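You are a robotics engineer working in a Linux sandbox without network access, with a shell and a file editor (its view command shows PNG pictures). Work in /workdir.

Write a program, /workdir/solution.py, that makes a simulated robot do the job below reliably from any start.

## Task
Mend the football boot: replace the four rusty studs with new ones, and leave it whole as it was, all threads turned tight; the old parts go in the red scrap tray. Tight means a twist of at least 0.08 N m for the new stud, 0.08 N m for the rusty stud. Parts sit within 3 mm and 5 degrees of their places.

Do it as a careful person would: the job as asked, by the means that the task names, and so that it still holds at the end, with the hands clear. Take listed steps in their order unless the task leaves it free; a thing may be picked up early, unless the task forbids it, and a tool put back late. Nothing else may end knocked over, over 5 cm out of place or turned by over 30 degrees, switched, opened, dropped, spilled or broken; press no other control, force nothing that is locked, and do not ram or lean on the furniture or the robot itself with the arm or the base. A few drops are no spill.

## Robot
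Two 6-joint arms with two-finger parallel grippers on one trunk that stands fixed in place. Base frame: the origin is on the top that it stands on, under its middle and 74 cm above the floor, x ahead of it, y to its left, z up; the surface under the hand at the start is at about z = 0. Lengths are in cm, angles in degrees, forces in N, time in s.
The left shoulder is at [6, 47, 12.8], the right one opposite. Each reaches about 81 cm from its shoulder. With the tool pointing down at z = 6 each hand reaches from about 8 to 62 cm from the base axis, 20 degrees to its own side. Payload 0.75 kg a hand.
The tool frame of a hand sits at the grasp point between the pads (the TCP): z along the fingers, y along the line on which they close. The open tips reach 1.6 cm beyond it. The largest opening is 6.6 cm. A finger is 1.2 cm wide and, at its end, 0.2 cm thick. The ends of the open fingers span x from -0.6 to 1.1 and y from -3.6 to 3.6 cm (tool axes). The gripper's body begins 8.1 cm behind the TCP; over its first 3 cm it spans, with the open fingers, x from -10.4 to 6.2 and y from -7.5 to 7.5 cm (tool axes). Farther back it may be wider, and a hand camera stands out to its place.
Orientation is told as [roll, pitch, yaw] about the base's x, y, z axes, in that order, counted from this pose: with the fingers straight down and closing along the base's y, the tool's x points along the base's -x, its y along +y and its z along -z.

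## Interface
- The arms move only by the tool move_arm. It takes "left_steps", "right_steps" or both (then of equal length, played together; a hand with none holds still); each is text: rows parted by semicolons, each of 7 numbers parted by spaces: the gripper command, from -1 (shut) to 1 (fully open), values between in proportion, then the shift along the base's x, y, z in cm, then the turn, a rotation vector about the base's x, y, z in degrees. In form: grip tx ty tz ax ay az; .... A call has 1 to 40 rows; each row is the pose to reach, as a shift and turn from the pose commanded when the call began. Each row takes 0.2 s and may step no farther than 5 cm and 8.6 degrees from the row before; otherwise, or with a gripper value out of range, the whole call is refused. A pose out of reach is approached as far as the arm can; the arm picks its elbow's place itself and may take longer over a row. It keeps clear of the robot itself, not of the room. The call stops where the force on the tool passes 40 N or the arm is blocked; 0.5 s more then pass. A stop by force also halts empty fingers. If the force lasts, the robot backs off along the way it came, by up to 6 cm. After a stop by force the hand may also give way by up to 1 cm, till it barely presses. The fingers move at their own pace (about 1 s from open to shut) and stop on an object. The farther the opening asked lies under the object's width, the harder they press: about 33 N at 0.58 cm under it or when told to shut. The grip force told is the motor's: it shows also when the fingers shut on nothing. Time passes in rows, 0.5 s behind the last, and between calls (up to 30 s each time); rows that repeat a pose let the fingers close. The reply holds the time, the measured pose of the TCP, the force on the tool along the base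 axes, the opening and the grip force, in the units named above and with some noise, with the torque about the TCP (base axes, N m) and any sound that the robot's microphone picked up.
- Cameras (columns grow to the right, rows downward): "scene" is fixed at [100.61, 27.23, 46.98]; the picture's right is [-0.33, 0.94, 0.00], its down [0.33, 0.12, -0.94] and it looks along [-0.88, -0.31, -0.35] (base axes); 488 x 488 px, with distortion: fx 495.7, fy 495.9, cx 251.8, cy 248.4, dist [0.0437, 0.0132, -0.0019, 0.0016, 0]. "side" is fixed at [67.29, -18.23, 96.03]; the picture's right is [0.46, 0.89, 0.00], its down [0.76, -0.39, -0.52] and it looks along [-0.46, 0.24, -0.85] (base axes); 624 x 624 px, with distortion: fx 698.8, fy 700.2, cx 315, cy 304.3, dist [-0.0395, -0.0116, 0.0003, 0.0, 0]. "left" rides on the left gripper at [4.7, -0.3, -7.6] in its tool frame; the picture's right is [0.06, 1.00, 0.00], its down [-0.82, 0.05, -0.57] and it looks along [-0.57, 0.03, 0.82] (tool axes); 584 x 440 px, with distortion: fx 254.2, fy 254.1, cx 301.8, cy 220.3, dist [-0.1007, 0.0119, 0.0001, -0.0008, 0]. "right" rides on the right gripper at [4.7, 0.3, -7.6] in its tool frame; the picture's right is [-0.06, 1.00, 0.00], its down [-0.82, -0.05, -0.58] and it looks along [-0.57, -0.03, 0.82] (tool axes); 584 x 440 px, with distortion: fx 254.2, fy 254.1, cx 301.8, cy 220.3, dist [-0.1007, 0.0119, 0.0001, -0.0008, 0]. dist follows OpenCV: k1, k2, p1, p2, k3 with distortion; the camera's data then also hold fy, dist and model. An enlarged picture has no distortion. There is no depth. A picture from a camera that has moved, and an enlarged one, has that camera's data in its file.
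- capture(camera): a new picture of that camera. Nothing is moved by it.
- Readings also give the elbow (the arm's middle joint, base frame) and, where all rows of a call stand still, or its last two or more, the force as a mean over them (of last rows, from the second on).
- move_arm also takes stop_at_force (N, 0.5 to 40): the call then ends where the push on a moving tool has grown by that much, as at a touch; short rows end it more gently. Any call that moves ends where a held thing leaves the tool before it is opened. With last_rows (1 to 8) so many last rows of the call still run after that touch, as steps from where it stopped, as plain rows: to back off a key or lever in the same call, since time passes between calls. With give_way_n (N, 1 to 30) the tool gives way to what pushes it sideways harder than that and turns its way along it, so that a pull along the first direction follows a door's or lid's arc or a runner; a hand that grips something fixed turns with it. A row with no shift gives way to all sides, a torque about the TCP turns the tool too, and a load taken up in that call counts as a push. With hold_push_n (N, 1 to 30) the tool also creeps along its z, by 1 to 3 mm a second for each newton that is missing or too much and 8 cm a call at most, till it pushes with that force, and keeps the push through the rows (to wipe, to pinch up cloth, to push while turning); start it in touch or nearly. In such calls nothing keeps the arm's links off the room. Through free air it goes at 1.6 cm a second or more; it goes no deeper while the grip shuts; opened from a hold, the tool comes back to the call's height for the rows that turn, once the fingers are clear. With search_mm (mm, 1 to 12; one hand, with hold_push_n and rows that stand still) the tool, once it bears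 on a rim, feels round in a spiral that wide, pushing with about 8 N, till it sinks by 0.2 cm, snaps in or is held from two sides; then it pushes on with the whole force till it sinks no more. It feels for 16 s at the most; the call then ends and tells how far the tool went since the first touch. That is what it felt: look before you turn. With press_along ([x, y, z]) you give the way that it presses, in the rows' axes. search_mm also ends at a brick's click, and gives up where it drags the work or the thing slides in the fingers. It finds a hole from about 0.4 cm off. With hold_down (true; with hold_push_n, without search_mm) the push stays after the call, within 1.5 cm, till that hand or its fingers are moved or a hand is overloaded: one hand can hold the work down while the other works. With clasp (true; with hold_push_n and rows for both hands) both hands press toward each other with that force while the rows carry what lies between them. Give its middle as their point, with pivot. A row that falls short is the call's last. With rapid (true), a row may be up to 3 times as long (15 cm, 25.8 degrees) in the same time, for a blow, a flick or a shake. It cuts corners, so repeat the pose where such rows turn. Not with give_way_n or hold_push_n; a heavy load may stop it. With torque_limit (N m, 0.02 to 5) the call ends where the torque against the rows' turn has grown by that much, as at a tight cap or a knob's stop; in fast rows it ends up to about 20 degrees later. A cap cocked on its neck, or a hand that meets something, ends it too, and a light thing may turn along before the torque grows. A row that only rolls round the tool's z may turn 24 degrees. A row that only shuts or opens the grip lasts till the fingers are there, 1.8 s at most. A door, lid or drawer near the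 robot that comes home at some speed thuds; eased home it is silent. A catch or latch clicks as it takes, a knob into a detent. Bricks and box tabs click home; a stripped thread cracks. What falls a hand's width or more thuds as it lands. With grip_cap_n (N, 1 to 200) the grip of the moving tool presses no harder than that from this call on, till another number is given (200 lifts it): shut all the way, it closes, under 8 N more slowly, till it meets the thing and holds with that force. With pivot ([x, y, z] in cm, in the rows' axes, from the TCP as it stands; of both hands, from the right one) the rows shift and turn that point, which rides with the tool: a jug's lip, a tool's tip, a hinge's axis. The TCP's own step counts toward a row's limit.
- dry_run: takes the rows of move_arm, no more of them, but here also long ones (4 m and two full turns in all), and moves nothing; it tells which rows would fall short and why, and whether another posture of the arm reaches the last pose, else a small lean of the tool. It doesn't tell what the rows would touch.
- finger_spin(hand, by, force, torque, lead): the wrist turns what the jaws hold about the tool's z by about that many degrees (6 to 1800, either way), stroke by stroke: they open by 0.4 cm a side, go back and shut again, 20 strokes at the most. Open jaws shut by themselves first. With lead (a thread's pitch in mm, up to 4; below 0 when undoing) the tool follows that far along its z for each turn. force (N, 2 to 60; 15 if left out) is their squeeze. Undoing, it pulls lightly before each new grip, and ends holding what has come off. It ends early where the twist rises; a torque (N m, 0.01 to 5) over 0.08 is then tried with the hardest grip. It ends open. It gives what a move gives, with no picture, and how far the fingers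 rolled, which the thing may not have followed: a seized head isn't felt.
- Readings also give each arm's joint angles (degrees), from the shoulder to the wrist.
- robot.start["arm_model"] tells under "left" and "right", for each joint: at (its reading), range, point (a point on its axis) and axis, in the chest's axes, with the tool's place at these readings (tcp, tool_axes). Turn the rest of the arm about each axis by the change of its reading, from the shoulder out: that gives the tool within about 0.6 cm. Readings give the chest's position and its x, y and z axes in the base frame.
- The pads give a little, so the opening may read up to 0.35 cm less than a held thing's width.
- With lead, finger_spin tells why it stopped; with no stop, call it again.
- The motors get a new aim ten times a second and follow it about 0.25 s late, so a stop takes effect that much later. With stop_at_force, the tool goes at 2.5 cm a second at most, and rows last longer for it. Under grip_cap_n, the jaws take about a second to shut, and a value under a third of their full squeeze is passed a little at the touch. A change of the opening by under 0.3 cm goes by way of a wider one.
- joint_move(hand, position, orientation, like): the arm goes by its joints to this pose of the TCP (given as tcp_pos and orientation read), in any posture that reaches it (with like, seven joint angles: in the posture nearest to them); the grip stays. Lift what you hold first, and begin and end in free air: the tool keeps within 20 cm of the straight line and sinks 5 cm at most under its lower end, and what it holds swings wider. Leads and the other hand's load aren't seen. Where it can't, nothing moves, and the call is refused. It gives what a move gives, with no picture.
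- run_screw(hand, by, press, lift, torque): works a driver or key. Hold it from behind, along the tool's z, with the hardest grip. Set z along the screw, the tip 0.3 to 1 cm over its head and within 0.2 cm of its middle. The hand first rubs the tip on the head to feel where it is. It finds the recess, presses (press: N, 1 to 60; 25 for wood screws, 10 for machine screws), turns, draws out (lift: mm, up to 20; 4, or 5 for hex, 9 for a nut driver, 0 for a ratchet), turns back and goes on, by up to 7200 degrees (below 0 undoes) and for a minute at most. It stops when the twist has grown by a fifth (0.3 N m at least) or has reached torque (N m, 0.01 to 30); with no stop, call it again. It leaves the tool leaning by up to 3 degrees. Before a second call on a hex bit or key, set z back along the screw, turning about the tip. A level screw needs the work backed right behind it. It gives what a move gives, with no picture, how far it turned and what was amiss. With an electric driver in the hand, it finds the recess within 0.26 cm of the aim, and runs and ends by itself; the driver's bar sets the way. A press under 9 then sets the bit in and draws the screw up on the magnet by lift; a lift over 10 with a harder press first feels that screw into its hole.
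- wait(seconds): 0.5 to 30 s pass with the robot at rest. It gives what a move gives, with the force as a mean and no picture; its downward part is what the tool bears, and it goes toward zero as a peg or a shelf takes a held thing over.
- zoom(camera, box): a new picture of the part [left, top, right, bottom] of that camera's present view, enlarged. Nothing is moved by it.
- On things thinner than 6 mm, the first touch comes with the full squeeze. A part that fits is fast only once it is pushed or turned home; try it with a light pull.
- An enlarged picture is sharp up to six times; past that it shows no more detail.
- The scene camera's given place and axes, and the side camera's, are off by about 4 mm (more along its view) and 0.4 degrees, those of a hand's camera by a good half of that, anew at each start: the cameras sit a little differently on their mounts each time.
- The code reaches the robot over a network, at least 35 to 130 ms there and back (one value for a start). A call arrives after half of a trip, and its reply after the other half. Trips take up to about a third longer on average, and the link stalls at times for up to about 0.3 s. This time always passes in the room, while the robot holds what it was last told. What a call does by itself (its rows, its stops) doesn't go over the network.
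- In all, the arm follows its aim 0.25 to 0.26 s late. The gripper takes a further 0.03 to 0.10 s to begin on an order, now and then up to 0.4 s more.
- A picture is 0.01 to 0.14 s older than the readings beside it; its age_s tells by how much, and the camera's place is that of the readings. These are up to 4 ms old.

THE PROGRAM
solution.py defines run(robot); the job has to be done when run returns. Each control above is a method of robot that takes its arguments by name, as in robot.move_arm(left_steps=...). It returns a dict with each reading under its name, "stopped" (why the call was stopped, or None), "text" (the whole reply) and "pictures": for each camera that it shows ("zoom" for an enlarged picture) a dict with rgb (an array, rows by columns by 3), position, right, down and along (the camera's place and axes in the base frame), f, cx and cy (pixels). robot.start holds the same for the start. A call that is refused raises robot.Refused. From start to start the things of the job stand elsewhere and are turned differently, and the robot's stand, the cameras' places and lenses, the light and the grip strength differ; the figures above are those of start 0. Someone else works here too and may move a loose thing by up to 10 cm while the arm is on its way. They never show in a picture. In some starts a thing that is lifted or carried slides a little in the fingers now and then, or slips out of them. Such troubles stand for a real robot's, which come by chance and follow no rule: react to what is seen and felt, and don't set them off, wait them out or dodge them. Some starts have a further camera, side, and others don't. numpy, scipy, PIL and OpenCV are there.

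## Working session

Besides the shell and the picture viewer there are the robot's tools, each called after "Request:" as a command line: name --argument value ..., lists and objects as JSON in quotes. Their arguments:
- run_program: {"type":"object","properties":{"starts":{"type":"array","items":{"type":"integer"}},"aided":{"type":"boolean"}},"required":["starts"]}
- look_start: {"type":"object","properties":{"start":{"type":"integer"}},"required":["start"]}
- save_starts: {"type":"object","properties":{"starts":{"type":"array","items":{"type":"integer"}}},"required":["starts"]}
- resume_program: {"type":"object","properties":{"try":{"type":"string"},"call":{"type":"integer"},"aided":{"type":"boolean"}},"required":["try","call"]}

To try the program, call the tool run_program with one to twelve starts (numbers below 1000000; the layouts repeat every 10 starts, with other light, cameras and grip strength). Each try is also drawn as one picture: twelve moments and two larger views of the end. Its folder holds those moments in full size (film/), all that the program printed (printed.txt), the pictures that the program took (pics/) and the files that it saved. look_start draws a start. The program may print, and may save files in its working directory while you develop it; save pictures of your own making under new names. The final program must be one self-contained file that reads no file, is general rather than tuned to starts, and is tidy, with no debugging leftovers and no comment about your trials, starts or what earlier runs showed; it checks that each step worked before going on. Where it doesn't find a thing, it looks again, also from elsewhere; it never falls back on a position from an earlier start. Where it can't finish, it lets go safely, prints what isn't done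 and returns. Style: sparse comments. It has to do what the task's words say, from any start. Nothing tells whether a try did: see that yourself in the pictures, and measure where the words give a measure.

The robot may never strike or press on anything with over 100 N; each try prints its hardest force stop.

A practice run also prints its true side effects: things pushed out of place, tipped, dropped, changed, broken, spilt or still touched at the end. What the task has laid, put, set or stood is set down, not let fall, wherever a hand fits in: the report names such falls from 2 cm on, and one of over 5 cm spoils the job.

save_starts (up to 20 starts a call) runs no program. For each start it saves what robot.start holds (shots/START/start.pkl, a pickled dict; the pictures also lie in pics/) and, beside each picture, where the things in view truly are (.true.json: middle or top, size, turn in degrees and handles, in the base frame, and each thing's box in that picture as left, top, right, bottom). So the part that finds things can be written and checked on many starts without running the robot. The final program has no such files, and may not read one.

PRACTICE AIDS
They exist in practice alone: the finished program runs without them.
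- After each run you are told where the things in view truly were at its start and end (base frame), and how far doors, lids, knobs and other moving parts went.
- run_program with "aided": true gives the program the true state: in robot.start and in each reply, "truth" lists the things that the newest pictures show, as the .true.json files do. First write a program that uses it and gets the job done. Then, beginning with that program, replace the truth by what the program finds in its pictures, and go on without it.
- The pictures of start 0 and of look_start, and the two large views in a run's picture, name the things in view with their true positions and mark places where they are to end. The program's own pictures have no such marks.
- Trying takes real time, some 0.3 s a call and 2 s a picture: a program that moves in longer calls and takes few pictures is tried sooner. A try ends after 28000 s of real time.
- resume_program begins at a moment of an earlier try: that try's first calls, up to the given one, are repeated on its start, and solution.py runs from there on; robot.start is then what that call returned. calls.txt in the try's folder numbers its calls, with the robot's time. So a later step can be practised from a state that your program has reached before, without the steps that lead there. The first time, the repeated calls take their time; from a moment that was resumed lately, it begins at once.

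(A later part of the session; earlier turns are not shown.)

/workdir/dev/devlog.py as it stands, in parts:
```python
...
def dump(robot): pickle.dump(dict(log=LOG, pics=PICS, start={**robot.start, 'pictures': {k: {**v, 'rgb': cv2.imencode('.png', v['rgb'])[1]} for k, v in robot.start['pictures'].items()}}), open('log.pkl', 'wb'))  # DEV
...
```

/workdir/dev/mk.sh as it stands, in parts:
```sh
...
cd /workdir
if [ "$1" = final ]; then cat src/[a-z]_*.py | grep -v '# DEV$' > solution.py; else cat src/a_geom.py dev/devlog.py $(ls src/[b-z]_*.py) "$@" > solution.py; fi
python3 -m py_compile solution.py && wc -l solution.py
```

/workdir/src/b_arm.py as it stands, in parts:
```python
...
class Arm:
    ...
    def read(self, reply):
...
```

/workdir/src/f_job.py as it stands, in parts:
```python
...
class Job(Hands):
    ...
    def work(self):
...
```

```bash
cd /workdir; cat src/e_bench.py
```

```text
PARK = np.array([0, -10, 75, 0, 115, 0.0])
OPENING, STROKE = 3.2, 330
COLLAR_GAP = 1.54, 1.85
BOARD, TRAY = np.array([6, 8.5]), np.array([5.5, 7.5])
TABLE = np.array([(7, -56), (64, 56)])


def refit_boot(views, guess):
    """The boot's pose as the arm meets it here, from pictures taken close together."""
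    spread = np.array([1, 1, 0.15, 0.7, 0.7, 3])
    level = np.r_[guess[:2], 0, 0, 0, guess[5]]
    return least_squares(lambda x: np.concatenate([edge_errors(view, x) / 2 for view in views] + [(x - level) / spread]),
                         guess, loss='soft_l1', max_nfev=20).x


def holding(arm, point, depth, R):
    """The posture that has this point between the pads, `depth` short of the tips."""
    return arm.solve(point - R[..., 2] * (TIP - depth), R)


def by_roll(arm, postures):
    return sorted(postures, key=lambda q: -q[5] * np.sign(arm.q[5]))


class Bench:
    """What is known of the things on the table, and the ways of looking at them."""

    def __init__(self, robot):
        self.arms = [Arm(robot, 'left'), Arm(robot, 'right')]
        self.boot = self.board = self.tray = None
        self.states = [None] * len(SEATS)
        self.studs = []
        self.random = np.random.default_rng(0)

    def seat(self, index):
        return place_points(self.boot, np.r_[SEATS[index], SEAT_Z])

    def boot_boxes(self):
        parts = ((-4.6, 5.1, 5, 7, SOLE_Z), (6.3, 4, 6, 7, SOLE_Z), (0, 2.7, 14.3, 7, SOLE_Z), (-10, 4, 2, 7, SOLE_Z),
                 (8, 2.5, 2.5, 0, 8), (0, 7, 12.5, 0, 1))
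        return [box(place_points(self.boot, np.array([0, y, SOLE_Z])), self.boot[5], *size) for y, *size in parts]

    def boxes(self, leave_out=None):
        """Everything that a hand must keep clear of, but for one stud or seat."""
        boxes = [box((0, 0), 0, 5.5, 5.5, 0, 70)] + [box(arm.chain.shoulder, 0, 9, 9, 0, 8) for arm in self.arms]
        if self.boot is None:
            return boxes + [box((35, 0), 0, 25, 30, 0, 17)]
        boxes += self.boot_boxes() + [box(self.seat(i), 0, 0.9, 0.9, 13, SEAT_Z if state == 'empty' else 16.5)
                                      for i, state in enumerate(self.states) if i != leave_out]
        if self.board is not None:
            boxes += [box(self.board, self.board[2], *BOARD, 0, 0.9), box(self.board, self.board[2], *BOARD - 1.5, 0, 1.7)]
        if self.tray is not None:
            for way in np.vstack([np.eye(2), -np.eye(2)]):
                middle = self.tray[:2] + about(2, self.tray[2])[:2, :2] @ (way * (TRAY - 0.4))
                boxes.append(box(middle, self.tray[2], *np.where(way, 0.6, TRAY), 0, 2.4))
        return boxes + [box(stud.centre, 0, 0.85, 0.85, 0, stud.centre[2] + 1)
                        for stud in self.studs if stud is not leave_out]

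    def in_sight(self, eye, points):
        """Which points on the table are seen past the boot."""
        part = np.clip((np.array([6, 9, 12, 15, 16.5]) - 1) / (eye[..., 2, None] - 1), 0, 1)
        line = points[..., None, :] + part[..., None] * (eye - points)[..., None, :]
        return box_distance(line, self.boot_boxes()).min(-1) > 1.3

    def in_tray(self, points):
        return self.tray is not None and box_distance(points, [box(self.tray, self.tray[2], *TRAY, -1, 5)]) < 0

    def use(self, arm):
        """Gets the other arm out of the way."""
        for other in self.arms:
            if other is not arm and np.abs(other.q - PARK)[:3].max() > 5:
                other.travel(np.r_[PARK[:5], other.q[5]], self.boxes())

    def picture(self, arm, q, point=None, radius=None):
        arm.travel(q, self.boxes())
        arm.rest()
        return arm.look(point, radius)

    def boot_in(self, view):
        """Whether the boot is found in a picture, where it was or else anywhere."""
        if self.boot is not None and fit_view(view, self.boot, self.states):
            return True
        yaws = range(-180, 180, 6) if self.boot is None else self.boot[5] + np.arange(-42, 43, 6)
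        guess = spot_boot(view, yaws)
        return guess is not None and fit_view(view, guess, self.states)

    def aimed(self, arm, middle, distances, spread):
        """Postures, drawn by chance, in which the fingers point at the level of the sole near a place."""
        lean = turn(np.c_[self.random.normal(0, 24, (600, 2)), np.zeros(600)])
        R = lean @ tool_frame(self.random.uniform(-180, 180, 600))
        aims = np.c_[self.random.normal(middle[:2], spread, (600, 2)), np.full(600, SOLE_Z)]
        postures = arm.solve(aims - R[..., 2] * self.random.uniform(*distances, (600, 1)), R)
        postures = postures[arm.slack(postures) > 4]
        return postures[arm.clearance(postures, self.boxes()) > 4]

    def find_boot(self, arm):
        middle = np.array([34, 0]) if self.boot is None else self.boot
        for attempt in range(14):
            for q in self.aimed(arm, middle, (15, 22), 2 + attempt)[:1]:
                view = self.picture(arm, q)
                if self.boot_in(view):
                    self.boot = np.r_[view.boot[:2], 0, 0, 0, view.boot[5]]
                    return
        raise Trouble('the boot is not to be seen')

    def calibrate(self, arm):
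        """Looks at the boot from many sides to learn the arm's errors and what is in the seats."""
        self.use(arm)
        arm.grip(OPENING)
        known = self.boot if any(other.white is not None for other in self.arms) else None
        self.find_boot(arm)
        TAG[0] = 'cal'  # DEV
        postures = self.aimed(arm, place_points(self.boot, np.array([0, 2, SOLE_Z])), (6, 16), 2)[:11]
        views = [self.picture(arm, q) for q in by_roll(arm, postures)]
        for _ in range(2):
            views = [view for view in views if self.boot_in(view)]
            if len(views) < 7:
                raise Trouble('the boot is seen too seldom')
            boot, misfit = calibrate(arm, views)
            if misfit.max() > 8:
                arm.correct(np.zeros(15))
                raise Trouble('the pictures of the boot do not agree')
            self.boot, self.states = boot, [a or b for a, b in zip(self.states, seat_states(views, boot))]
        note('calibrated', arm.hand, len(views), arm.errors, self.boot, misfit.max(), self.states)  # DEV
        if known is not None and np.linalg.norm(known[:2] - boot[:2]) < 2.5:
            arm.correct(arm.errors + np.r_[np.zeros(6), known[:2] - boot[:2], np.zeros(7)])
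            self.boot = np.r_[known[:2], boot[2:]]
        arm.white = np.median([view.white for view in views], 0).astype(np.float32)

    def over_seat(self, arm, index, rise=0.0):
        """The posture for turning a stud, leaning as little as the reach allows, and that lean."""
        point = self.seat(index) + (0.4 + rise) * UP
        out = unit((point - arm.chain.shoulder) * [1, 1, 0])
        leans = np.arange(0, 40, 0.5)
        R = turn(np.outer(leans, np.cross(out, UP))) @ tool_frame(bearing(out))
        postures = holding(arm, point, 0.1, R)
        k = np.argmax(np.r_[arm.slack(postures)[:-1] > 0, True])
        return postures[k], leans[k]

    def locate_seat(self, arm, index):
        """Looks at the boot from just above a seat, with the wrist turned both ways; returns what is in it."""
        self.use(arm)
        for _ in range(4):
            before = self.seat(index)
            q, _ = self.over_seat(arm, index, 3.5)
            views = []
            TAG[0] = 'seat'  # DEV
            for roll in np.sign(arm.q[5] + 1e-3) * np.array([90, -90, -165, 0, 165]):
                view = self.picture(arm, np.r_[q[:5], roll])
                views += [view] * int(self.boot_in(view))
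                if len(views) == 2 or (views and np.hypot(*(views[0].boot - self.boot)[:2]) > 1.5):
                    break
            if not views:
                self.find_boot(arm)
                continue
            self.boot = refit_boot(views, views[-1].boot)
            note('  seat', index, arm.hand, len(views), self.boot, seat_states(views, self.boot)[index], [(t['centre'], t['yaw']) for t in true('football boot')])  # DEV
            if len(views) == 2 and np.linalg.norm(self.seat(index) - before) < 1.5:
                return seat_states(views, self.boot)[index]
        raise Trouble('the boot cannot be placed exactly')

    def lookouts(self, arm):
        """Postures from which, together, this arm's side of the table is seen twice."""
        side = np.sign(arm.chain.shoulder[1])
        x, y, heading, pitch = self.random.uniform((10, -8, -180, -10), (52, 42, 180, 20), (500, 4)).T
        postures = arm.solve(np.c_[x, y * side, np.full(500, 25)], tool_frame(heading, pitch))
        postures = postures[arm.slack(postures) > 3]
        postures = postures[arm.clearance(postures, self.boxes()) > 4][:150]
        x, y = grid(np.arange(10, 60, 3), side * np.arange(-10, 50, 3))
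        cells = np.c_[x, y, np.ones(len(x))]
        free, seen = unhidden(View(arm.lens, arm, arm.q)), []
        for q in postures:
            view = View(arm.lens, arm, q)
            steep = (unit(view.p - cells)[:, 2] > 0.7) & (unit(cells - view.p) @ view.R[:, 2] > 0.6)
            seen.append(steep & (sample(free, view.project(cells)) > 0.99) & self.in_sight(view.p, cells))
        worth, chosen = np.ones(len(cells)), []
        for _ in range(7):
            best = np.argmax(np.dot(seen, worth))
            chosen.append(postures[best])
            worth[seen[best]] *= 0.3
            seen[best] = np.zeros(len(cells), bool)
        return by_roll(arm, chosen)

    def survey(self, arm):
        """Looks over this arm's side of the table for the board, the tray and loose studs."""
        self.use(arm)
        arm.grip(OPENING)
        TAG[0] = 'survey'  # DEV
        self.take_stock([self.picture(arm, q) for q in self.lookouts(arm)])

    def take_stock(self, views):
        board, share = fit_rectangle(views, 'board', 0.9, BOARD)
        self.board = board if share > 0.7 else self.board
        tray, share = fit_rectangle(views, 'tray', 2, TRAY)
        self.tray = tray if share > 0.8 else self.tray
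        free = [unhidden(view) for view in views]

        def watchers(point):
            return np.array([sample(mask, view.project(point[None]))[0] > 0.99 and self.in_sight(view.p, point)
                             and unit(view.p - point)[2] > 0.62 and unit(point - view.p) @ view.R[:, 2] > 0.55
                             for view, mask in zip(views, free)])

        studs = []
        for kind in ('new', 'rusty'):
            spots = [(k, p) for k, view in enumerate(views) for p in spot_studs(view, kind)
                     if (p[:2] > TABLE[0]).all() and (p[:2] < TABLE[1]).all() and watchers(p)[k]
                     and not (kind == 'rusty' and self.in_tray(p))]
            while spots:
                groups = [[s for s in spots if np.linalg.norm(s[1] - p) < 1.4] for _, p in spots]
                group = max(groups, key=len)
                spots = [s for s in spots if not any(s is member for member in group)]
                point, votes = np.mean([p for _, p in group], 0), len({k for k, _ in group})
                share = votes / max(watchers(point).sum(), 1.5)
                if share >= 0.45 and all(np.linalg.norm(point[:2] - s.centre[:2]) > 1.7 for s in studs):
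                    studs.append(Stud(kind, np.r_[point[:2], 0.9]))
                    studs[-1].promise = share + 0.1 * votes
        unseen = [stud for stud in self.studs if watchers(stud.centre).sum() < 2]
        self.studs = studs + [stud for stud in unseen if all(np.linalg.norm(stud.centre - s.centre) > 2 for s in studs)]
        note('  stock', self.board, self.tray, [(s.kind, s.centre[:2], round(s.promise, 2)) for s in self.studs])  # DEV

    def viewpoints(self, arm, point):
        """Three postures that look at a point from close by and from different sides."""
        heading, lean, way, distance = grid(np.arange(0, 360, 30) + self.random.uniform(0, 30), (0, 18, 36),
                                            range(0, 360, 60), (6, 10, 16))
        R = turn(np.c_[np.cos(np.radians(way)), np.sin(np.radians(way)), 0 * way] * lean[:, None]) @ tool_frame(heading)
        postures = arm.solve(point - R[..., 2] * distance[:, None], R)
        eyes = point + R @ arm.mount[0] - R[..., 2] * distance[:, None]
        good = np.flatnonzero((arm.slack(postures) > 2) & ((lean > 0) | (way == 0)) & self.in_sight(eyes, point))
        good = good[arm.clearance(postures[good], self.boxes()) > 2]
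        sights = unit(eyes[good] - point)
        worth, chosen = -0.02 * distance[good] - 0.004 * lean[good] - 2 * np.abs(sights[:, 2] - 0.9), []
        for _ in range(min(3, len(good))):
            best = np.argmax(worth)
            chosen.append(postures[good[best]])
            worth = worth - np.maximum(0.65 - np.linalg.norm(sights - sights[best], axis=1), 0) * 2
        return by_roll(arm, chosen)

    def inspect(self, arm, stud):
        """Finds out exactly how a stud lies; False if it is not there."""
        postures = self.viewpoints(arm, stud.centre)
        if len(postures) < 3:
            raise OutOfReach('a stud cannot be seen from close by')
        self.use(arm)
        arm.grip(OPENING)
        TAG[0] = 'stud'  # DEV
        views = [self.picture(arm, q, stud.centre, 3.2) for q in postures]
        fit = fit_stud(views, stud.kind, np.r_[stud.centre[:2], 0.9])
        note('  inspect', arm.hand, stud.kind, fit.centre, 'tilt %.0f %.0f match %.2f' % (fit.tilt, bearing(fit.axis), fit.match), LOG[-1][1], nearest(stud.kind, fit.centre))  # DEV
        if fit.match < 0.45 or not stands_out(views, fit) or not 0.3 < fit.centre[2] < 3.3:
            self.studs.remove(stud)
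            return False
        stud.centre, stud.axis, stud.seen_by = fit.centre, fit.axis, arm
        return True
```

```bash
cd /workdir; cat src/f_job.py
```

```text
DEPTH = 0.35  # how far the tips reach past the middle of a loose stud's collar
Way = collections.namedtuple('Way', 'cost arm pitch R opening')


class Hands(Bench):
    """Ways of taking, setting down and turning studs."""

    def __init__(self, robot):
        super().__init__(robot)
        self.held = self.pitch = None
        self.trim = dict.fromkeys(self.arms, 0.0)
        self.strokes = collections.Counter()

    def ways(self, arm, stud, leave_out=None, twist=0):
        """The best pose of the hand round a stud, for each pitch of the fingers against the stud's axis."""
        spin, pitch = grid(range(0, 360, 15), range(-135, 136, 5))
        R = about(2, bearing(stud.axis)) @ about(1, stud.tilt) @ tool_frame(spin, pitch)
        good = (lean_of(R) < (72 if twist else 56)) & (np.abs(R[:, 2, 1]) < 0.1)
        R, pitch = R[good], pitch[good]
        postures = np.array([holding(arm, stud.centre, DEPTH, R), holding(arm, stud.centre, DEPTH - 3.5, R),
                             holding(arm, stud.centre, DEPTH, about(2, -twist) @ R)])
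        slack = np.where(np.ptp(postures[..., 5], axis=0) < 90, arm.slack(postures).min(0), -1)
        R, pitch, postures, slack = R[slack > 0], pitch[slack > 0], postures[:, slack > 0], slack[slack > 0]
        boxes = [b for b in self.boxes(stud if leave_out is None else leave_out) if box_distance(stud.centre, [b]) < 30]
        effort = (lean_of(R) / 25 + np.abs(postures[0, :, 3]) / 60 + np.maximum(1 - slack / 8, 0)
                  + np.maximum(-pitch, 0) / 60)
        ways = {}
        for opening, extra in ((OPENING, 0), (2.6, 0.7)):
            room = arm.clearance(postures[:3 if twist else 2], boxes, opening).min(0)
            costs = effort + extra + 3 * np.maximum(0.8 - room, 0)
            for k in np.flatnonzero(room > 0.25):
                if pitch[k] not in ways or costs[k] < ways[pitch[k]].cost:
                    ways[pitch[k]] = Way(costs[k], arm, pitch[k], R[k], opening)
        return ways

    def check_hold(self, arm):
        if arm.gap < 0.4:
            self.held = None
            raise Trouble('the stud has slipped out of the fingers')
        if self.held.kind == 'new' and not COLLAR_GAP[0] < arm.gap < COLLAR_GAP[1]:
            raise Trouble('the stud is not held by its collar')

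    def pick(self, stud, way):
        arm, R = way.arm, way.R
        self.use(arm)
        arm.grip(way.opening)
        TAG[0] = 'pick'  # DEV
        above = holding(arm, stud.centre, DEPTH - 3.5, R)
        fit = refit_stud(self.picture(arm, above, stud.centre, 2.6), stud)
        note('  pick', arm.hand, stud.kind, 'pitch', way.pitch, 'lean %.0f' % lean_of(R), 'cost %.1f' % way.cost, way.opening, 'shift', fit.centre - stud.centre, 'match %.2f' % fit.match, nearest(stud.kind, fit.centre))  # DEV
        stud.seen_by = None
        if fit.match < 0.4 or np.linalg.norm(fit.centre - stud.centre) > 0.4:
            raise Trouble('the stud is no longer where it was seen')
        arm.go(holding(arm, fit.centre, DEPTH - 0.4, R))
        arm.settle(holding(arm, fit.centre, DEPTH, R))
        arm.rest()
        arm.grip(0)
        note('     gap', arm.gap, arm.p + (TIP - DEPTH) * arm.R[:, 2] - fit.centre, arm.reply[arm.hand + '_grip_force'])  # DEV
        if not COLLAR_GAP[0] < arm.gap < COLLAR_GAP[1] and (stud.kind == 'new' or arm.gap < 1.2):
            raise Trouble('the fingers missed the collar')
        self.studs.remove(stud)
        self.held, self.pitch = stud, way.pitch
        arm.go(above)
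        self.check_hold(arm)

    def lower(self, arm, centre, R):
        """Brings the stud in the fingers down onto what is under this place."""
        q = holding(arm, centre + 0.6 * UP, DEPTH, R)
        with contextlib.suppress(Bump):
            arm.go(q + 0.1 * (arm.q - q))
            arm.settle(q)
            arm.creep(arm.pose(q)[0], R, -0.24, 2)

    def release(self, arm, opening=OPENING):
        """Opens the fingers where they are and draws them back."""
        arm.rest()
        arm.grip(opening)
        self.held = None
        for way in (unit(UP - arm.R[:, 2]), UP, unit(UP + unit(arm.chain.shoulder - arm.p))):
            q = arm.solve(arm.p + 3.5 * way, arm.R)
            if arm.slack(q) > -3:
                return arm.go(q)
        arm.go(arm.q - [0, 5, 0, 0, 0, 0])

    def set_down(self, place, way):
        arm = way.arm
        arm.travel(holding(arm, place.centre, DEPTH - 3.5, way.R), self.boxes())
        self.check_hold(arm)
        self.lower(arm, place.centre, way.R)
        note('  set down', arm.hand, place.centre, 'tilt %.0f' % place.tilt, 'lean %.0f' % lean_of(way.R), arm.p + (TIP - DEPTH) * arm.R[:, 2] - place.centre, arm.gap, arm.reply['time_s'])  # DEV
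        if arm.gap < 0.4:
            self.check_hold(arm)
        self.release(arm, way.opening)

    def insert(self, index, pitch, arm):
        """Sets the stud in the fingers into a socket and starts its thread."""
        seen = self.locate_seat(arm, index)
        if seen not in ('empty', None):
            self.states[index] = seen
            raise Trouble('the socket is not empty')
        way = self.seat_ways(arm, index).get(pitch)
        if way is None:
            raise Trouble('the socket is out of reach')
        TAG[0] = 'insert'  # DEV
        before = self.seat(index)
        view = self.picture(arm, holding(arm, before + 0.9 * UP, DEPTH - 4.2, way.R))
        if self.boot_in(view):
            self.boot = refit_boot([view], view.boot)
        note('  insert', index, arm.hand, 'pitch', pitch, 'cost %.1f' % way.cost, 'shift', self.seat(index) - before, 'stud off', (lambda t: t and (arm.R.T @ (np.array(t[1]) - np.array(true('football boot')[0]['centre']) + np.r_[self.boot[:2], 7.3] - 0.2 * UP - arm.p) - [0, 0, TIP - DEPTH], t[2]))(true('football boot') and nearest('new', arm.p)))  # DEV
        if np.linalg.norm(self.seat(index) - before) > 1:
            raise Trouble('the boot has moved')
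        across = unit(way.R[:, 1] * [1, 1, 0])
        along = np.cross(across, UP)
        for a, b in ((0, 0), (0.28, 0), (-0.28, 0), (0, 0.28), (0, -0.28), (0.55, 0), (-0.55, 0)):
            self.check_hold(arm)
            centre = self.seat(index) + 0.9 * UP + a * along + b * across
            self.lower(arm, centre, way.R)
            note('     lowered', a, b, arm.p + (TIP - DEPTH) * arm.R[:, 2] - centre, arm.gap, arm.reply['stopped'] is not None)  # DEV
            if self.thread_takes(arm):
                self.states[index], self.strokes[index] = 'new', 0
                self.release(arm, way.opening)
                return
        raise Trouble('the stud does not find the socket')

    def thread_takes(self, arm):
        """Twists the stud a little and tries it with a light pull."""
        centre, R = arm.p + (TIP - DEPTH) * arm.R[:, 2], arm.R
        for angle in (7, 14, 21):
            with contextlib.suppress(Bump):
                arm.go(holding(arm, centre, DEPTH, about(2, -angle) @ R))
        return self.resists_pull(arm)

    def resists_pull(self, arm):
        z = arm.p[2]  # DEV
        held_back = arm.creep(arm.p, arm.R, 0.3, 0.65)
        note('     pull', held_back, '%.2f' % (arm.p[2] - z), arm.gap, arm.reply[arm.hand + '_contact_force'], arm.reply['time_s'])  # DEV
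        return held_back

    def seat_ways(self, arm, index):
        return self.ways(arm, Stud('new', self.seat(index) + 0.9 * UP), index, twist=21)

    def take_hold(self, arm, index, sense, rise):
        """Shuts the fingers on the collar of a stud in its seat, with the wrist wound back for a stroke."""
        for attempt in range(5):
            roll = -sense * arm.chain.sign[5] * STROKE / 2
            q = np.r_[self.over_seat(arm, index, rise + self.trim[arm])[0][:5], roll]
            arm.grip(OPENING)
            if np.linalg.norm(arm.pose(q)[0] - arm.p) > 0.8:
                arm.travel(np.r_[self.over_seat(arm, index, 2.5)[0][:5], roll], self.boxes(index))
            arm.go(q)
            arm.settle(q)
            arm.rest()
            arm.grip(0)
            note('     hold', index, arm.hand, 'gap', arm.gap, arm.p - arm.pose(q)[0], 'trim %.2f' % self.trim[arm], arm.reply[arm.hand + '_contact_force'], arm.reply['time_s'])  # DEV
            if COLLAR_GAP[0] < arm.gap < COLLAR_GAP[1]:
                return
            if 1 < arm.gap < 2.3:
                self.trim[arm] = np.clip(self.trim[arm] + (0.2 if arm.gap > COLLAR_GAP[1] else -0.2), -0.6, 0.6)
            if attempt % 2 or not 1 < arm.gap < 2.3:
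                self.release(arm)
                self.locate_seat(arm, index)
        raise Trouble('the fingers do not find the collar')

    def unscrew(self, arm, index):
        """Turns a rusty stud until it comes away in the fingers."""
        for _ in range(9):
            self.take_hold(arm, index, -1, min(0.06 * self.strokes[index], 0.25))
            arm.roll(-STROKE)
            self.strokes[index] += 1
            if self.strokes[index] > 3 and not self.resists_pull(arm):
                arm.go(np.r_[self.over_seat(arm, index, 3.5)[0][:5], arm.q[5]])
                if arm.gap > 0.4:
                    self.states[index], self.held, self.pitch = 'empty', Stud('rusty', arm.p), 0
                    return
                raise Trouble('the fingers came up without the stud')
            arm.rest()
        raise Trouble('the rusty stud does not come free')

    def tighten(self, arm, index):
        """Turns a new stud home until the wrist feels well over the twist asked for."""
        for _ in range(9):
            self.take_hold(arm, index, 1, max(0.25 - 0.06 * self.strokes[index], 0))
            stopped = arm.roll(STROKE - 30, torque_limit=0.14)
            self.strokes[index] += not stopped
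            note('     stroke', self.strokes[index], 'q6 %.0f' % arm.q[5], 'twist %.2f' % arm.twist, arm.gap, stopped and stopped[:70])  # DEV
            firm = 0
            while stopped and arm.q[5] * arm.chain.sign[5] < STROKE / 2 and firm > -6:
                arm.roll(6)
                firm += 1 if arm.twist > 0.17 else -1
                note('        twist %.2f' % arm.twist, 'q6 %.0f' % arm.q[5], arm.gap)  # DEV
                if arm.twist > 0.17 and self.still_tight(arm):
                    self.release(arm)
                    return
        raise Trouble('the new stud does not come tight')

    def still_tight(self, arm):
        arm.roll(3)
        note('        then %.2f' % arm.twist, 'q6 %.0f' % arm.q[5], arm.gap)  # DEV
        return arm.twist > 0.17


class Job(Hands):
    """Decides what is to be done next, and what to do when a step fails."""

    def __init__(self, robot):
        super().__init__(robot)
        self.slack_seats = set()
        self.scrapped = self.removed = 0
        self.failures = collections.Counter()

    def nearest_first(self, point):
        return sorted(self.arms, key=lambda arm: np.linalg.norm(point[:2] - arm.chain.shoulder[:2]))

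    def turner(self, index, preferred=None):
        arms = self.nearest_first(self.seat(index))
        return min(arms, key=lambda arm: self.over_seat(arm, index)[1] - 3 * (arm is preferred))

    def free_spots(self, arms, near):
        """Clear places on the table within easy reach of these arms."""
        x, y = grid(range(12, 56, 2), range(-44, 45, 2))
        points, boxes = np.c_[x, y, np.full(len(x), 0.9)], self.boxes()
        room = np.minimum(box_distance(points, boxes) + 4, box_distance(points + 10 * UP, boxes))
        reach = np.array([np.linalg.norm((points - arm.chain.shoulder)[:, :2], axis=1) for arm in arms])
        worth = np.minimum(room, 12) - 0.5 * np.maximum(np.abs(reach - 38) - 6, 0).max(0)
        worth = np.where((room > 7) & ~self.in_tray(points), worth - 0.05 * np.linalg.norm(points - near, axis=1), -99)
        for _ in range(4):
            spot = points[worth.argmax()]
            worth[np.linalg.norm(points - spot, axis=1) < 6] = -99
            yield spot

    def waysides(self, kind, arm, near, shared):
        """Poses in which a stud could be left on the table, the handiest first."""
        for arms in ([self.arms, [arm]] if shared else [[arm], self.arms]):
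            spots = list(self.free_spots(arms, near))
            yield from (Stud(kind, spot) for spot in spots)
            yield from (Stud(kind, spot, axis_of(90, heading)) for spot in spots[:2] for heading in range(0, 360, 45))

    def pair(self, takes, leaves):
        """The cheapest way to take a stud and to leave it again without changing the grip."""
        pairs = [(takes[pitch].cost + leaves[pitch].cost, takes[pitch], leaves[pitch]) for pitch in takes if pitch in leaves]
        return min(pairs, key=lambda pair: pair[0], default=(99, None, None))

    def leave_on_table(self, place, way):
        self.set_down(place, way)
        self.studs.append(place)

    def relocate(self, stud, usable):
        """Moves a stud that cannot be used as it lies to where, and into a pose in which, it can."""
        for arm in self.nearest_first(stud.centre):
            takes = self.ways(arm, stud)
            for place in self.waysides(stud.kind, arm, stud.centre, stud.tilt < 150) if takes else ():
                _, take, leave = self.pair(takes, self.ways(arm, place, stud))
                if take and usable(place):
                    if stud.seen_by is arm:
                        self.pick(stud, take)
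                        self.leave_on_table(place, leave)
                    else:
                        self.inspect(arm, stud)
                    return
        stud.seen_by, stud.promise = None, stud.promise - 1
        raise Trouble(f'a {stud.kind} stud lies where the fingers cannot take it')

    def inspected(self, kind, count):
        """Up to so many loose studs whose pose is known; the table is searched again if some are missing."""
        for arm in [None] + self.nearest_first(max((a.p for a in self.arms), key=lambda p: -abs(p[1]))):
            if arm:
                self.survey(arm)
            found = []
            for stud in sorted((s for s in self.studs if s.kind == kind), key=lambda s: -s.promise - 9 * bool(s.seen_by)):
                for looker in self.nearest_first(stud.centre):
                    if len(found) < count and stud in self.studs and not stud.seen_by:
                        with contextlib.suppress(OutOfReach):
                            self.inspect(looker, stud)
                found += [stud] * bool(stud.seen_by)
            if len(found) >= count:
                break
        if not found:
            raise Trouble(f'no loose {kind} stud is to be seen')
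        return found[:count]

    def tray_place(self, axis):
        along = about(2, self.tray[2]) @ [0, (-1.4, 1.4, -4.2, 4.2)[self.scrapped % 4], 0]
        return Stud('rusty', np.r_[self.tray[:2], 1.3] + along, axis)

    def tray_ways(self, arm, tilt):
        ways = {}
        for heading in range(0, 360, 90) if 20 < tilt < 160 else [0]:
            for pitch, way in self.ways(arm, self.tray_place(axis_of(tilt, self.tray[2] + heading))).items():
                ways[pitch] = min(way, ways.get(pitch, way), key=lambda w: w.cost)
        return ways

    def to_tray(self, arm, pitch, tilt):
        """Sets the stud in the fingers down in the tray, after a last look at where that stands."""
        TAG[0] = 'tray'  # DEV
        for _ in range(4):
            way = self.tray_ways(arm, tilt).get(pitch)
            if way is None:
                break
            place = self.tray_place(UP)
            view = self.picture(arm, holding(arm, place.centre, DEPTH - 6, way.R))
            self.check_hold(arm)
            tray, share = fit_rectangle([view], 'tray', 2, TRAY, self.tray, 0)
            note('  tray', tray, '%.2f' % share, self.tray, [(t['centre'], t['yaw']) for t in true('red scrap tray')])  # DEV
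            if share > 0.3 and np.linalg.norm(tray[:2] - self.tray[:2]) < 1.3 and abs(tray[2] - self.tray[2]) < 10:
                self.set_down(place, way)
                self.scrapped += 1
                return
            self.take_stock([self.picture(arm, q) for q in self.lookouts(arm)])
        raise Trouble('the tray is not within reach')

    def remove(self, index):
        if self.tray is None:
            for arm in self.arms:
                self.survey(arm)
            if self.tray is None:
                raise Trouble('the tray is not to be seen')
        arm = self.turner(index, self.nearest_first(self.tray)[0])
        arm.grip(OPENING)
        seen = self.locate_seat(arm, index)
        if seen == 'empty' and self.strokes[index]:
            self.states[index] = seen
            self.removed += 1
            return
        self.unscrew(arm, index)
        self.removed += 1
        if 0 in self.tray_ways(arm, 0):
            self.to_tray(arm, 0, 0)
        else:
            self.put_aside(arm, 0, self.scrap_plan)

    def put_aside(self, arm, pitch, plan=None):
        for place in self.waysides(self.held.kind, arm, arm.p, plan is not None):
            way = self.ways(arm, place).get(pitch)
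            if way and (plan is None or plan(place)[1]):
                return self.leave_on_table(place, way)
        raise Trouble('there is no room to set the stud down')

    def scrap_plan(self, stud):
        return min((self.pair(self.ways(arm, stud), self.tray_ways(arm, stud.tilt)) for arm in self.arms), key=lambda p: p[0])

    def scrap(self):
        stud, = self.inspected('rusty', 1)
        _, take, _ = self.scrap_plan(stud)
        if take is None:
            self.relocate(stud, lambda place: self.scrap_plan(place)[1])
        elif stud.seen_by is not take.arm:
            self.inspect(take.arm, stud)
        else:
            self.pick(stud, take)
            self.to_tray(take.arm, take.pitch, stud.tilt)

    def fit(self):
        """Shares the new studs out among the empty sockets and sets in the most awkward one."""
        empty = [index for index, state in enumerate(self.states) if state == 'empty']
        studs = self.inspected('new', len(empty))
        seats = [{arm: self.seat_ways(arm, index) for arm in self.arms} for index in empty]

        def plans(stud):
            takes = {arm: self.ways(arm, stud) for arm in self.arms}
            return [min((self.pair(takes[arm], seat[arm]) for arm in self.arms), key=lambda p: p[0]) for seat in seats]

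        table = [plans(stud) for stud in studs]
        costs = np.array([[plan[0] for plan in row] for row in table])
        note('  costs', costs.tolist() and str(costs.round(1).tolist()))  # DEV
        row, column = max(zip(*linear_sum_assignment(costs)), key=lambda cell: (studs[cell[0]].promise > 0, costs[cell]))
        stud, (_, take, _) = studs[row], table[row][column]
        if take is None:
            self.relocate(stud, lambda place: plans(place)[column][1])
        elif stud.seen_by is not take.arm:
            self.inspect(take.arm, stud)
        else:
            self.pick(stud, take)
            self.insert(empty[column], take.pitch, take.arm)
            self.slack_seats.add(empty[column])

    def finish(self, index):
        arm = self.turner(index)
        arm.grip(OPENING)
        if self.locate_seat(arm, index) == 'empty':
            self.states[index] = 'empty'
        else:
            self.tighten(arm, index)
        self.slack_seats.remove(index)

    def prepare(self, arm):
        self.calibrate(arm)
        self.survey(arm)

    def steps(self):
        """The steps still to be done, the most urgent first."""
        unready = [(self.prepare, arm) for arm in self.arms[::-1] if arm.white is None]
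        if unready:
            return unready[:1]
        steps = [(self.scrap,)] * (self.removed > self.scrapped)
        steps += [(self.remove, index) for index, state in enumerate(self.states) if state == 'rusty']
        steps += [(self.finish, index) for index in self.slack_seats]
        return steps + [(self.fit,)] * ('empty' in self.states)

    def let_go(self):
        """Frees the hands safely after a step has failed."""
        for arm in self.arms:
            if arm.gap_asked == 0:
                if self.held and arm.gap > 0.4:
                    with contextlib.suppress(Trouble):
                        self.put_aside(arm, self.pitch)
                        continue
                self.release(arm)

    def work(self):
        for _ in range(80):
            step = next((step for step in self.steps() if self.failures[step] < 6), None)
            if step is None:
                break
            note('STEP', step[0].__name__, [getattr(a, 'hand', a) for a in step[1:]], max(a.reply['time_s'] for a in self.arms))  # DEV
            try:
                step[0](*step[1:])
            except Trouble as trouble:
                print(f'{step[0].__name__}: {trouble}')
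                note('TROUBLE', trouble)  # DEV
                self.failures[step] += 1
                with contextlib.suppress(Trouble):
                    self.let_go()


def run(robot):
    job = Job(robot)
    try:  # DEV
        job.work()  # DEV
    finally:  # DEV
        dump(robot)  # DEV
    job.work()
    for arm in job.arms:
        with contextlib.suppress(Trouble):
            arm.travel(np.r_[PARK[:5], arm.q[5]], job.boxes())
    left = job.steps()
    print('Not done: ' + ', '.join(step[0].__name__ for step in left) if left else 'The boot is mended.')
```

```bash
cd /workdir; python3 - <<'E'
s=open('src/f_job.py').read()
s=s.replace("""    try:  # DEV
        job.work()  # DEV
    finally:  # DEV
        dump(robot)  # DEV
""","")
open('src/f_job.py','w').write(s)
E
cat > dev/tail.py <<'E'


_run = run
def run(robot):
    try:
        _run(robot)
    finally:
        dump(robot)
E
sed -i 's#\$(ls src/\[b-z\]_\*.py) "\$@"#$(ls src/[b-z]_*.py) "$@" dev/tail.py#' dev/mk.sh; cat dev/mk.sh; dev/mk.sh; cat dev/lib.py dev/t5.py dev/t6.py dev/t10.py
```

```text
#!/bin/bash
# usage: mk.sh [extra dev files]  -> dev solution ; mk.sh final -> stripped
cd /workdir
if [ "$1" = final ]; then cat src/[a-z]_*.py | grep -v '# DEV$' > solution.py; else cat src/a_geom.py dev/devlog.py $(ls src/[b-z]_*.py) "$@" dev/tail.py > solution.py; fi
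python3 -m py_compile solution.py && wc -l solution.py
1471 solution.py
import glob,sys,os
for f in sorted(glob.glob('/workdir/src/[a-y]_*.py')):
    exec(compile(open(f).read(),f,'exec'))
    if f.endswith('a_geom.py'): exec(open('/workdir/dev/devlog.py').read())
class FakeRobot:
    class Refused(Exception): pass
    def __init__(s,start): s.start=start
def load(run):
    d=pickle.load(open(f'/workdir/runs/{run}/log.pkl','rb'))
    for v in d['start']['pictures'].values(): v['rgb']=cv2.imdecode(v['rgb'],1)
    rb=FakeRobot(d['start']); arms={h:Arm(rb,h) for h in('left','right')}; V=[]
    for p in d['pics']:
        p['pic']['rgb']=cv2.imdecode(p['pic']['rgb'],1); a=arms[p['hand']]; a.errors=p['errors']
        v=View(p['pic'],a,p['q']); v.tag=p['tag']; v.gap=p['gap']; v.truth=p['truth']; v.t=p['t']; v.hand=p['hand']; v.errors=p['errors']; V.append(v)
    return d,arms,V
def sheet(ims,cols,scale=1,out='/workdir/v/m.png',labels=None):
    ims=[cv2.resize(np.ascontiguousarray(i),None,fx=scale,fy=scale,interpolation=cv2.INTER_AREA if scale<=1 else cv2.INTER_CUBIC) for i in ims]
    ims=[np.dstack([i]*3) if i.ndim==2 else i for i in ims]
    H=max(i.shape[0] for i in ims); W=max(i.shape[1] for i in ims); o=np.zeros(((len(ims)+cols-1)//cols*H,cols*W,3),np.uint8)
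    for k,im in enumerate(ims):
        cv2.putText(im,str(k if labels is None else labels[k]),(3,14),0,.5,(255,255,0),1); y,x=divmod(k,cols); o[y*H:y*H+im.shape[0],x*W:x*W+im.shape[1]]=im
    cv2.imwrite(out,o[...,::-1])
def calib(arms,V):
    st=['rusty','new','rusty','rusty','new','rusty']; out={}
    for h in arms:
        ok=[]
        for v in [v for v in V if v.tag=='cal' and v.hand==h]:
            v.place(); g=spot_boot(v,range(-12,13,4))
            if g is not None and fit_view(v,g,st): ok.append(v)
        if ok:
            out[h]=calibrate(arms[h],ok)[0]; w=np.median([v.white for v in ok],0); arms[h].white=w.astype(np.float32)
    for v in V: v.place()
    return out
def show_fit(v,s):
    w,size,sh=appearance(v,s.kind,s.centre,s.axis); e=(v.evidence[...,0]*v.evidence[...,1]*200).astype(np.uint8); im=np.dstack([e]*3)//2+v.rgb//2
    for u,g in zip(v.project(w),sh): cv2.circle(im,tuple(np.int32(u)),1,(255,0,0) if g>.5 else (0,90,255),-1)
    return im
exec(open('dev/lib.py').read())
d,arms,V=load(sys.argv[1]); ims=[v.rgb for v in V if v.tag in sys.argv[2].split(',')]
a,b=(int(sys.argv[3]),int(sys.argv[4])) if len(sys.argv)>3 else (0,99)
print(len(ims),ims[0].shape); sheet(ims[a:b],4,float(sys.argv[5]) if len(sys.argv)>5 else .6)
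exec(open('dev/lib.py').read())
d,arms,V=load(sys.argv[1]); t0,t1=float(sys.argv[2]),float(sys.argv[3])
for l in d['log']:
    if l[0]=='send' and t0<=l[5]<=t1:
        a=arms[l[1]]; w,f=a.lead(l[2]); print('%.1f'%l[5],l[1][0],'lead/fr',(l[3]-l[2]-w)/f,'moved',l[4]-l[2],a.pose(l[4])[0],l[7],'STOP' if l[6] else '')
exec(open('dev/lib.py').read())
import time,json
d,arms,V=load('020_start17'); out=calib(arms,V)
J=Job(FakeRobot(d['start'])); J.arms=list(arms.values())
for a in J.arms: a.correct(np.zeros(15))
for L in map(int,sys.argv[1:]):
    T=json.load(open(f'shots/{L}/pics/000_scene.true.json'))['things']
    for c in ('left','right','side'):
        f=f'shots/{L}/pics/000_{c}.true.json'
        if os.path.exists(f): T+=[t for t in json.load(open(f))['things'] if t not in T and t.get('centre') not in [u.get('centre') for u in T]]
    b=true('football boot',T)[0]; J.boot=np.r_[b['centre'][:2],0,0,0,0]; J.states=['empty','new','empty','empty','new','empty']
    b=true('stud board',T)[0]; J.board=np.r_[b['centre'][:2],b['yaw']+90]; b=true('red scrap tray',T)[0]; J.tray=np.r_[b['centre'][:2],b['yaw']+90]
    J.studs=[]
    for t in true('new stud',T):
        if t['centre'][2]<5:
            ax=axis_of(t['tilt'],t['yaw']+90); J.studs.append(Stud('new',np.array(t['centre'])-.2*ax,ax))
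    t0=time.time(); seats={i:{a:J.seat_ways(a,i) for a in J.arms} for i in (0,2,3,5)}; print('layout',L,'%.1fs'%(time.time()-t0),[(J.turner(i).hand[0],J.over_seat(J.turner(i),i)[1]) for i in seats])
    for s in J.studs:
        t0=time.time(); tk={a:J.ways(a,s) for a in J.arms}; P=[min((J.pair(tk[a],seats[i][a]) for a in J.arms),key=lambda p:p[0]) for i in seats]
        print('  ',s.centre,'%.0f'%s.tilt,['%s p%d l%.0f o%.1f c%.1f'%(p[1].arm.hand[0],p[1].pitch,lean_of(p[1].R),p[1].opening,p[0]) if p[1] else '-' for p in P],[(min(t),max(t)) if t else None for t in tk.values()] if not P[0][1] else '','%.1fs'%(time.time()-t0))
    t0=time.time(); print('   spots',np.array(list(J.free_spots(J.arms,J.seat(0))))[:,:2].tolist(),np.array(list(J.free_spots(J.arms[:1],J.seat(0))))[:,:2].tolist(),[0 in J.tray_ways(a,0) for a in J.arms],'%.1fs'%(time.time()-t0))
```

Request:
run_program --starts '[0,2,3,7]' --aided true

```text
start 0: the program ran to its end; ended at 783 s after 659 calls; force stops 0; side effects: fb worn0 was dropped, not set down; picture: runs/021_start0/film.png
truly, at the start (base frame, cm): new stud middle [20.9, 24.9, 1.1], turned 39.0 degrees; new stud middle [34.3, 9.8, 15.1], turned -90.0 degrees; new stud middle [38.3, 25.2, 1.1], turned -61.0 degrees; new stud middle [37.7, 16.6, 1.1], turned -144.0 degrees; new stud middle [29.0, -8.2, 15.1], turned -90.0 degrees; new stud middle [40.6, 32.3, 1.1], turned 68.0 degrees; rusty stud middle [29.7, 9.8, 14.9], turned -90.0 degrees; rusty stud middle [28.8, -2.6, 14.9], turned -90.0 degrees; rusty stud middle [35.5, -2.6, 14.9], turned -90.0 degrees; rusty stud middle [34.9, -8.2, 14.9], turned -90.0 degrees; scrap top [29.2, -26.3, 0.4], turned -83.0 degrees; football boot middle [32.0, -0.7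, 7.3], turned -90.0 degrees; stud board middle [31.0, 27.8, 0.9], turned -90.0 degrees; red scrap tray middle [29.2, -26.3, 1.2], turned -83.0 degrees
truly, at the end (base frame, cm): new stud middle [20.9, 24.9, 1.1], turned 39.0 degrees; new stud middle [34.3, 9.8, 15.1], turned -90.0 degrees; new stud middle [38.3, 25.2, 1.1], turned -61.0 degrees; new stud middle [37.7, 16.6, 1.1], turned -144.0 degrees; new stud middle [29.0, -8.2, 15.1], turned -90.0 degrees; new stud middle [16.5, 0.2, 0.9], turned -179.0 degrees; rusty stud middle [12.3, -16.3, 0.4], turned 77.0 degrees; rusty stud middle [29.5, -27.7, 1.3], turned -103.0 degrees; rusty stud middle [29.0, -24.8, 1.3], turned -106.0 degrees; rusty stud middle [29.7, -30.3, 1.3], turned -16.0 degrees; scrap top [29.3, -26.3, 0.4], turned -83.0 degrees; stud board middle [31.0, 27.8, 0.9], turned -90.0 degrees; red scrap tray middle [29.3, -26.3, 1.2], turned -83.0 degrees
scrap: the right arm cannot go there: it found no way there; nothing moved
scrap: a rusty stud lies where the fingers cannot take it
scrap: a rusty stud lies where the fingers cannot take it
scrap: a rusty stud lies where the fingers cannot take it
scrap: a rusty stud lies where the fingers cannot take it
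scrap: a rusty stud lies where the fingers cannot take it
fit: no clear way for the right arm
fit: no clear way for the right arm
fit: no clear way for the right arm
fit: no clear way for the right arm
fit: no clear way for the right arm
fit: no clear way for the right arm
Not done: scrap, fit

start 2: the program ran to its end; ended at 795 s after 623 calls; force stops 0; side effects: none; picture: runs/021_start2/film.png
truly, at the start (base frame, cm): new stud middle [39.2, 30.2, 1.1], turned -97.0 degrees; new stud middle [34.4, 9.8, 15.1], turned -90.0 degrees; new stud middle [44.8, 3.6, 1.1], turned 134.0 degrees; new stud middle [43.1, 24.1, 1.1], turned 146.0 degrees; new stud middle [29.0, -8.2, 15.1], turned -90.0 degrees; new stud middle [35.2, 39.8, 1.1], turned -97.0 degrees; rusty stud middle [29.8, 9.8, 14.9], turned -90.0 degrees; rusty stud middle [28.8, -2.6, 14.9], turned -90.0 degrees; rusty stud middle [35.5, -2.6, 14.9], turned -90.0 degrees; rusty stud middle [34.9, -8.2, 14.9], turned -90.0 degrees; scrap top [28.7, -24.5, 0.4], turned -89.0 degrees; football boot middle [32.0, -0.7, 7.3], turned -90.0 degrees; stud board middle [31.0, 27.8, 0.9], turned -90.0 degrees; red scrap tray middle [28.7, -24.5, 1.2], turned -89.0 degrees
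truly, at the end (base frame, cm): new stud middle [39.2, 30.2, 1.1], turned -97.0 degrees; new stud middle [34.3, 9.8, 15.1], turned -90.0 degrees; new stud middle [44.8, 3.6, 1.1], turned 134.0 degrees; new stud middle [16.3, 13.8, 1.1], turned 106.0 degrees; new stud middle [29.0, -8.2, 15.1], turned -90.0 degrees; new stud middle [35.2, 39.8, 1.1], turned -97.0 degrees; rusty stud middle [16.3, -0.3, 0.9], turned 59.0 degrees; rusty stud middle [28.9, -25.8, 1.3], turned -114.0 degrees; rusty stud middle [28.8, -23.0, 1.3], turned 180.0 degrees; rusty stud middle [28.9, -28.5, 1.3], turned -16.0 degrees; scrap top [28.8, -24.4, 0.4], turned -89.0 degrees; stud board middle [31.0, 27.8, 0.9], turned -90.0 degrees; red scrap tray middle [28.8, -24.4, 1.2], turned -89.0 degrees
scrap: no clear way for the left arm
scrap: no clear way for the left arm
scrap: no clear way for the left arm
scrap: no clear way for the right arm
scrap: no clear way for the right arm
scrap: no clear way for the right arm
fit: the stud is no longer where it was seen
fit: the left arm cannot go there: it found no way there; nothing moved
fit: the left arm cannot go there: it found no way there; nothing moved
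fit: no clear way for the left arm
fit: no clear way for the left arm
fit: no clear way for the left arm
Not done: scrap, fit

start 3: the program ran to its end; ended at 953 s after 747 calls; force stops 0; side effects: fb worn0 was dropped, not set down; picture: runs/021_start3/film.png
truly, at the start (base frame, cm): new stud middle [39.2, 40.7, 1.1], turned -119.0 degrees; new stud middle [34.3, 9.8, 15.1], turned -90.0 degrees; new stud middle [35.5, 17.2, 1.1], turned 30.0 degrees; new stud middle [39.0, 18.4, 1.1], turned -176.0 degrees; new stud middle [29.0, -8.2, 15.1], turned -90.0 degrees; new stud middle [44.3, -6.2, 1.1], turned -15.0 degrees; rusty stud middle [29.7, 9.8, 14.9], turned -90.0 degrees; rusty stud middle [28.8, -2.6, 14.9], turned -90.0 degrees; rusty stud middle [35.5, -2.6, 14.9], turned -90.0 degrees; rusty stud middle [34.9, -8.2, 14.9], turned -90.0 degrees; scrap top [28.4, -26.9, 0.4], turned -79.0 degrees; football boot middle [32.0, -0.7, 7.3], turned -90.0 degrees; stud board middle [31.0, 27.8, 0.9], turned -90.0 degrees; red scrap tray middle [28.4, -26.9, 1.2], turned -79.0 degrees
truly, at the end (base frame, cm): new stud middle [39.2, 40.7, 1.1], turned -119.0 degrees; new stud middle [34.3, 9.8, 15.1], turned -90.0 degrees; new stud middle [15.6, 12.0, 1.1], turned -151.0 degrees; new stud middle [45.8, 29.9, 1.1], turned 137.0 degrees; new stud middle [29.0, -8.2, 15.1], turned -90.0 degrees; new stud middle [34.9, -8.2, 15.1], turned -77.0 degrees; rusty stud middle [12.3, -16.1, 0.4], turned 89.0 degrees; rusty stud middle [28.8, -28.4, 1.3], turned -104.0 degrees; rusty stud middle [28.2, -25.6, 1.3], turned -105.0 degrees; rusty stud middle [29.2, -31.0, 1.3], turned -29.0 degrees; scrap top [28.5, -27.0, 0.4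], turned -79.0 degrees; stud board middle [31.0, 27.8, 0.9], turned -90.0 degrees; red scrap tray middle [28.5, -27.0, 1.2], turned -79.0 degrees
scrap: the right arm cannot go there: it found no way there; nothing moved
scrap: a rusty stud lies where the fingers cannot take it
scrap: a rusty stud lies where the fingers cannot take it
scrap: a rusty stud lies where the fingers cannot take it
scrap: a rusty stud lies where the fingers cannot take it
scrap: a rusty stud lies where the fingers cannot take it
fit: the left arm cannot go there: it found no way there; nothing moved
fit: the left arm stopped (left hand): the arm was blocked (upper arm on something outside); the commanded pose is now the measured one
fit: the left arm cannot go there: it found no way there; nothing moved
fit: no clear way for the right arm
fit: no clear way for the right arm
fit: no clear way for the right arm
Not done: scrap, fit

start 7: the program ran to its end; ended at 899 s after 763 calls; force stops 0; side effects: none; picture: runs/021_start7/film.png
truly, at the start (base frame, cm): new stud middle [42.9, 35.4, 1.1], turned 155.0 degrees; new stud middle [34.3, 9.8, 15.1], turned -90.0 degrees; new stud middle [35.2, 41.8, 1.1], turned -53.0 degrees; new stud middle [40.5, 16.9, 1.1], turned 142.0 degrees; new stud middle [29.0, -8.2, 15.1], turned -90.0 degrees; new stud middle [45.4, 8.7, 1.1], turned 70.0 degrees; rusty stud middle [29.7, 9.8, 14.9], turned -90.0 degrees; rusty stud middle [28.8, -2.6, 14.9], turned -90.0 degrees; rusty stud middle [35.5, -2.6, 14.9], turned -90.0 degrees; rusty stud middle [34.9, -8.2, 14.9], turned -90.0 degrees; scrap top [32.0, -33.3, 0.4], turned -112.0 degrees; football boot middle [32.0, -0.7, 7.3], turned -90.0 degrees; stud board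 middle [31.0, 27.8, 0.9], turned -90.0 degrees; red scrap tray middle [32.0, -33.3, 1.2], turned -112.0 degrees
truly, at the end (base frame, cm): new stud middle [46.7, 35.6, 1.1], turned 165.0 degrees; new stud middle [34.4, 9.8, 15.1], turned -87.0 degrees; new stud middle [14.6, 13.7, 1.1], turned -118.0 degrees; new stud middle [44.7, 25.7, 1.1], turned 107.0 degrees; new stud middle [29.9, -8.4, 15.1], turned -87.0 degrees; new stud middle [45.4, 8.7, 1.1], turned 70.0 degrees; rusty stud middle [15.6, -16.7, 0.4], turned 153.0 degrees; rusty stud middle [31.9, -34.6, 1.3], turned -105.0 degrees; rusty stud middle [32.7, -32.1, 1.3], turned 142.0 degrees; rusty stud middle [30.4, -37.0, 1.3], turned -38.0 degrees; scrap top [32.3, -33.4, 0.4], turned -112.0 degrees; red scrap tray middle [32.3, -33.4, 1.2], turned -112.0 degrees; stud board middle [31.0, 27.8, 0.9], turned -90.0 degrees
scrap: the right arm cannot go there: it found no way there; nothing moved
scrap: the right arm cannot go there: it found no way there; nothing moved
scrap: a rusty stud lies where the fingers cannot take it
scrap: a rusty stud lies where the fingers cannot take it
scrap: a rusty stud lies where the fingers cannot take it
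scrap: a rusty stud lies where the fingers cannot take it
remove: the fingers came up without the stud
fit: the left arm cannot go there: it found no way there; nothing moved
fit: the left arm stopped (left hand): the arm was blocked (upper arm on something outside); the commanded pose is now the measured one
fit: the left arm cannot go there: it found no way there; nothing moved
fit: the left arm cannot go there: it found no way there; nothing moved
fit: the left arm cannot go there: it found no way there; nothing moved
fit: the left arm cannot go there: it found no way there; nothing moved
Not done: scrap, fit
```

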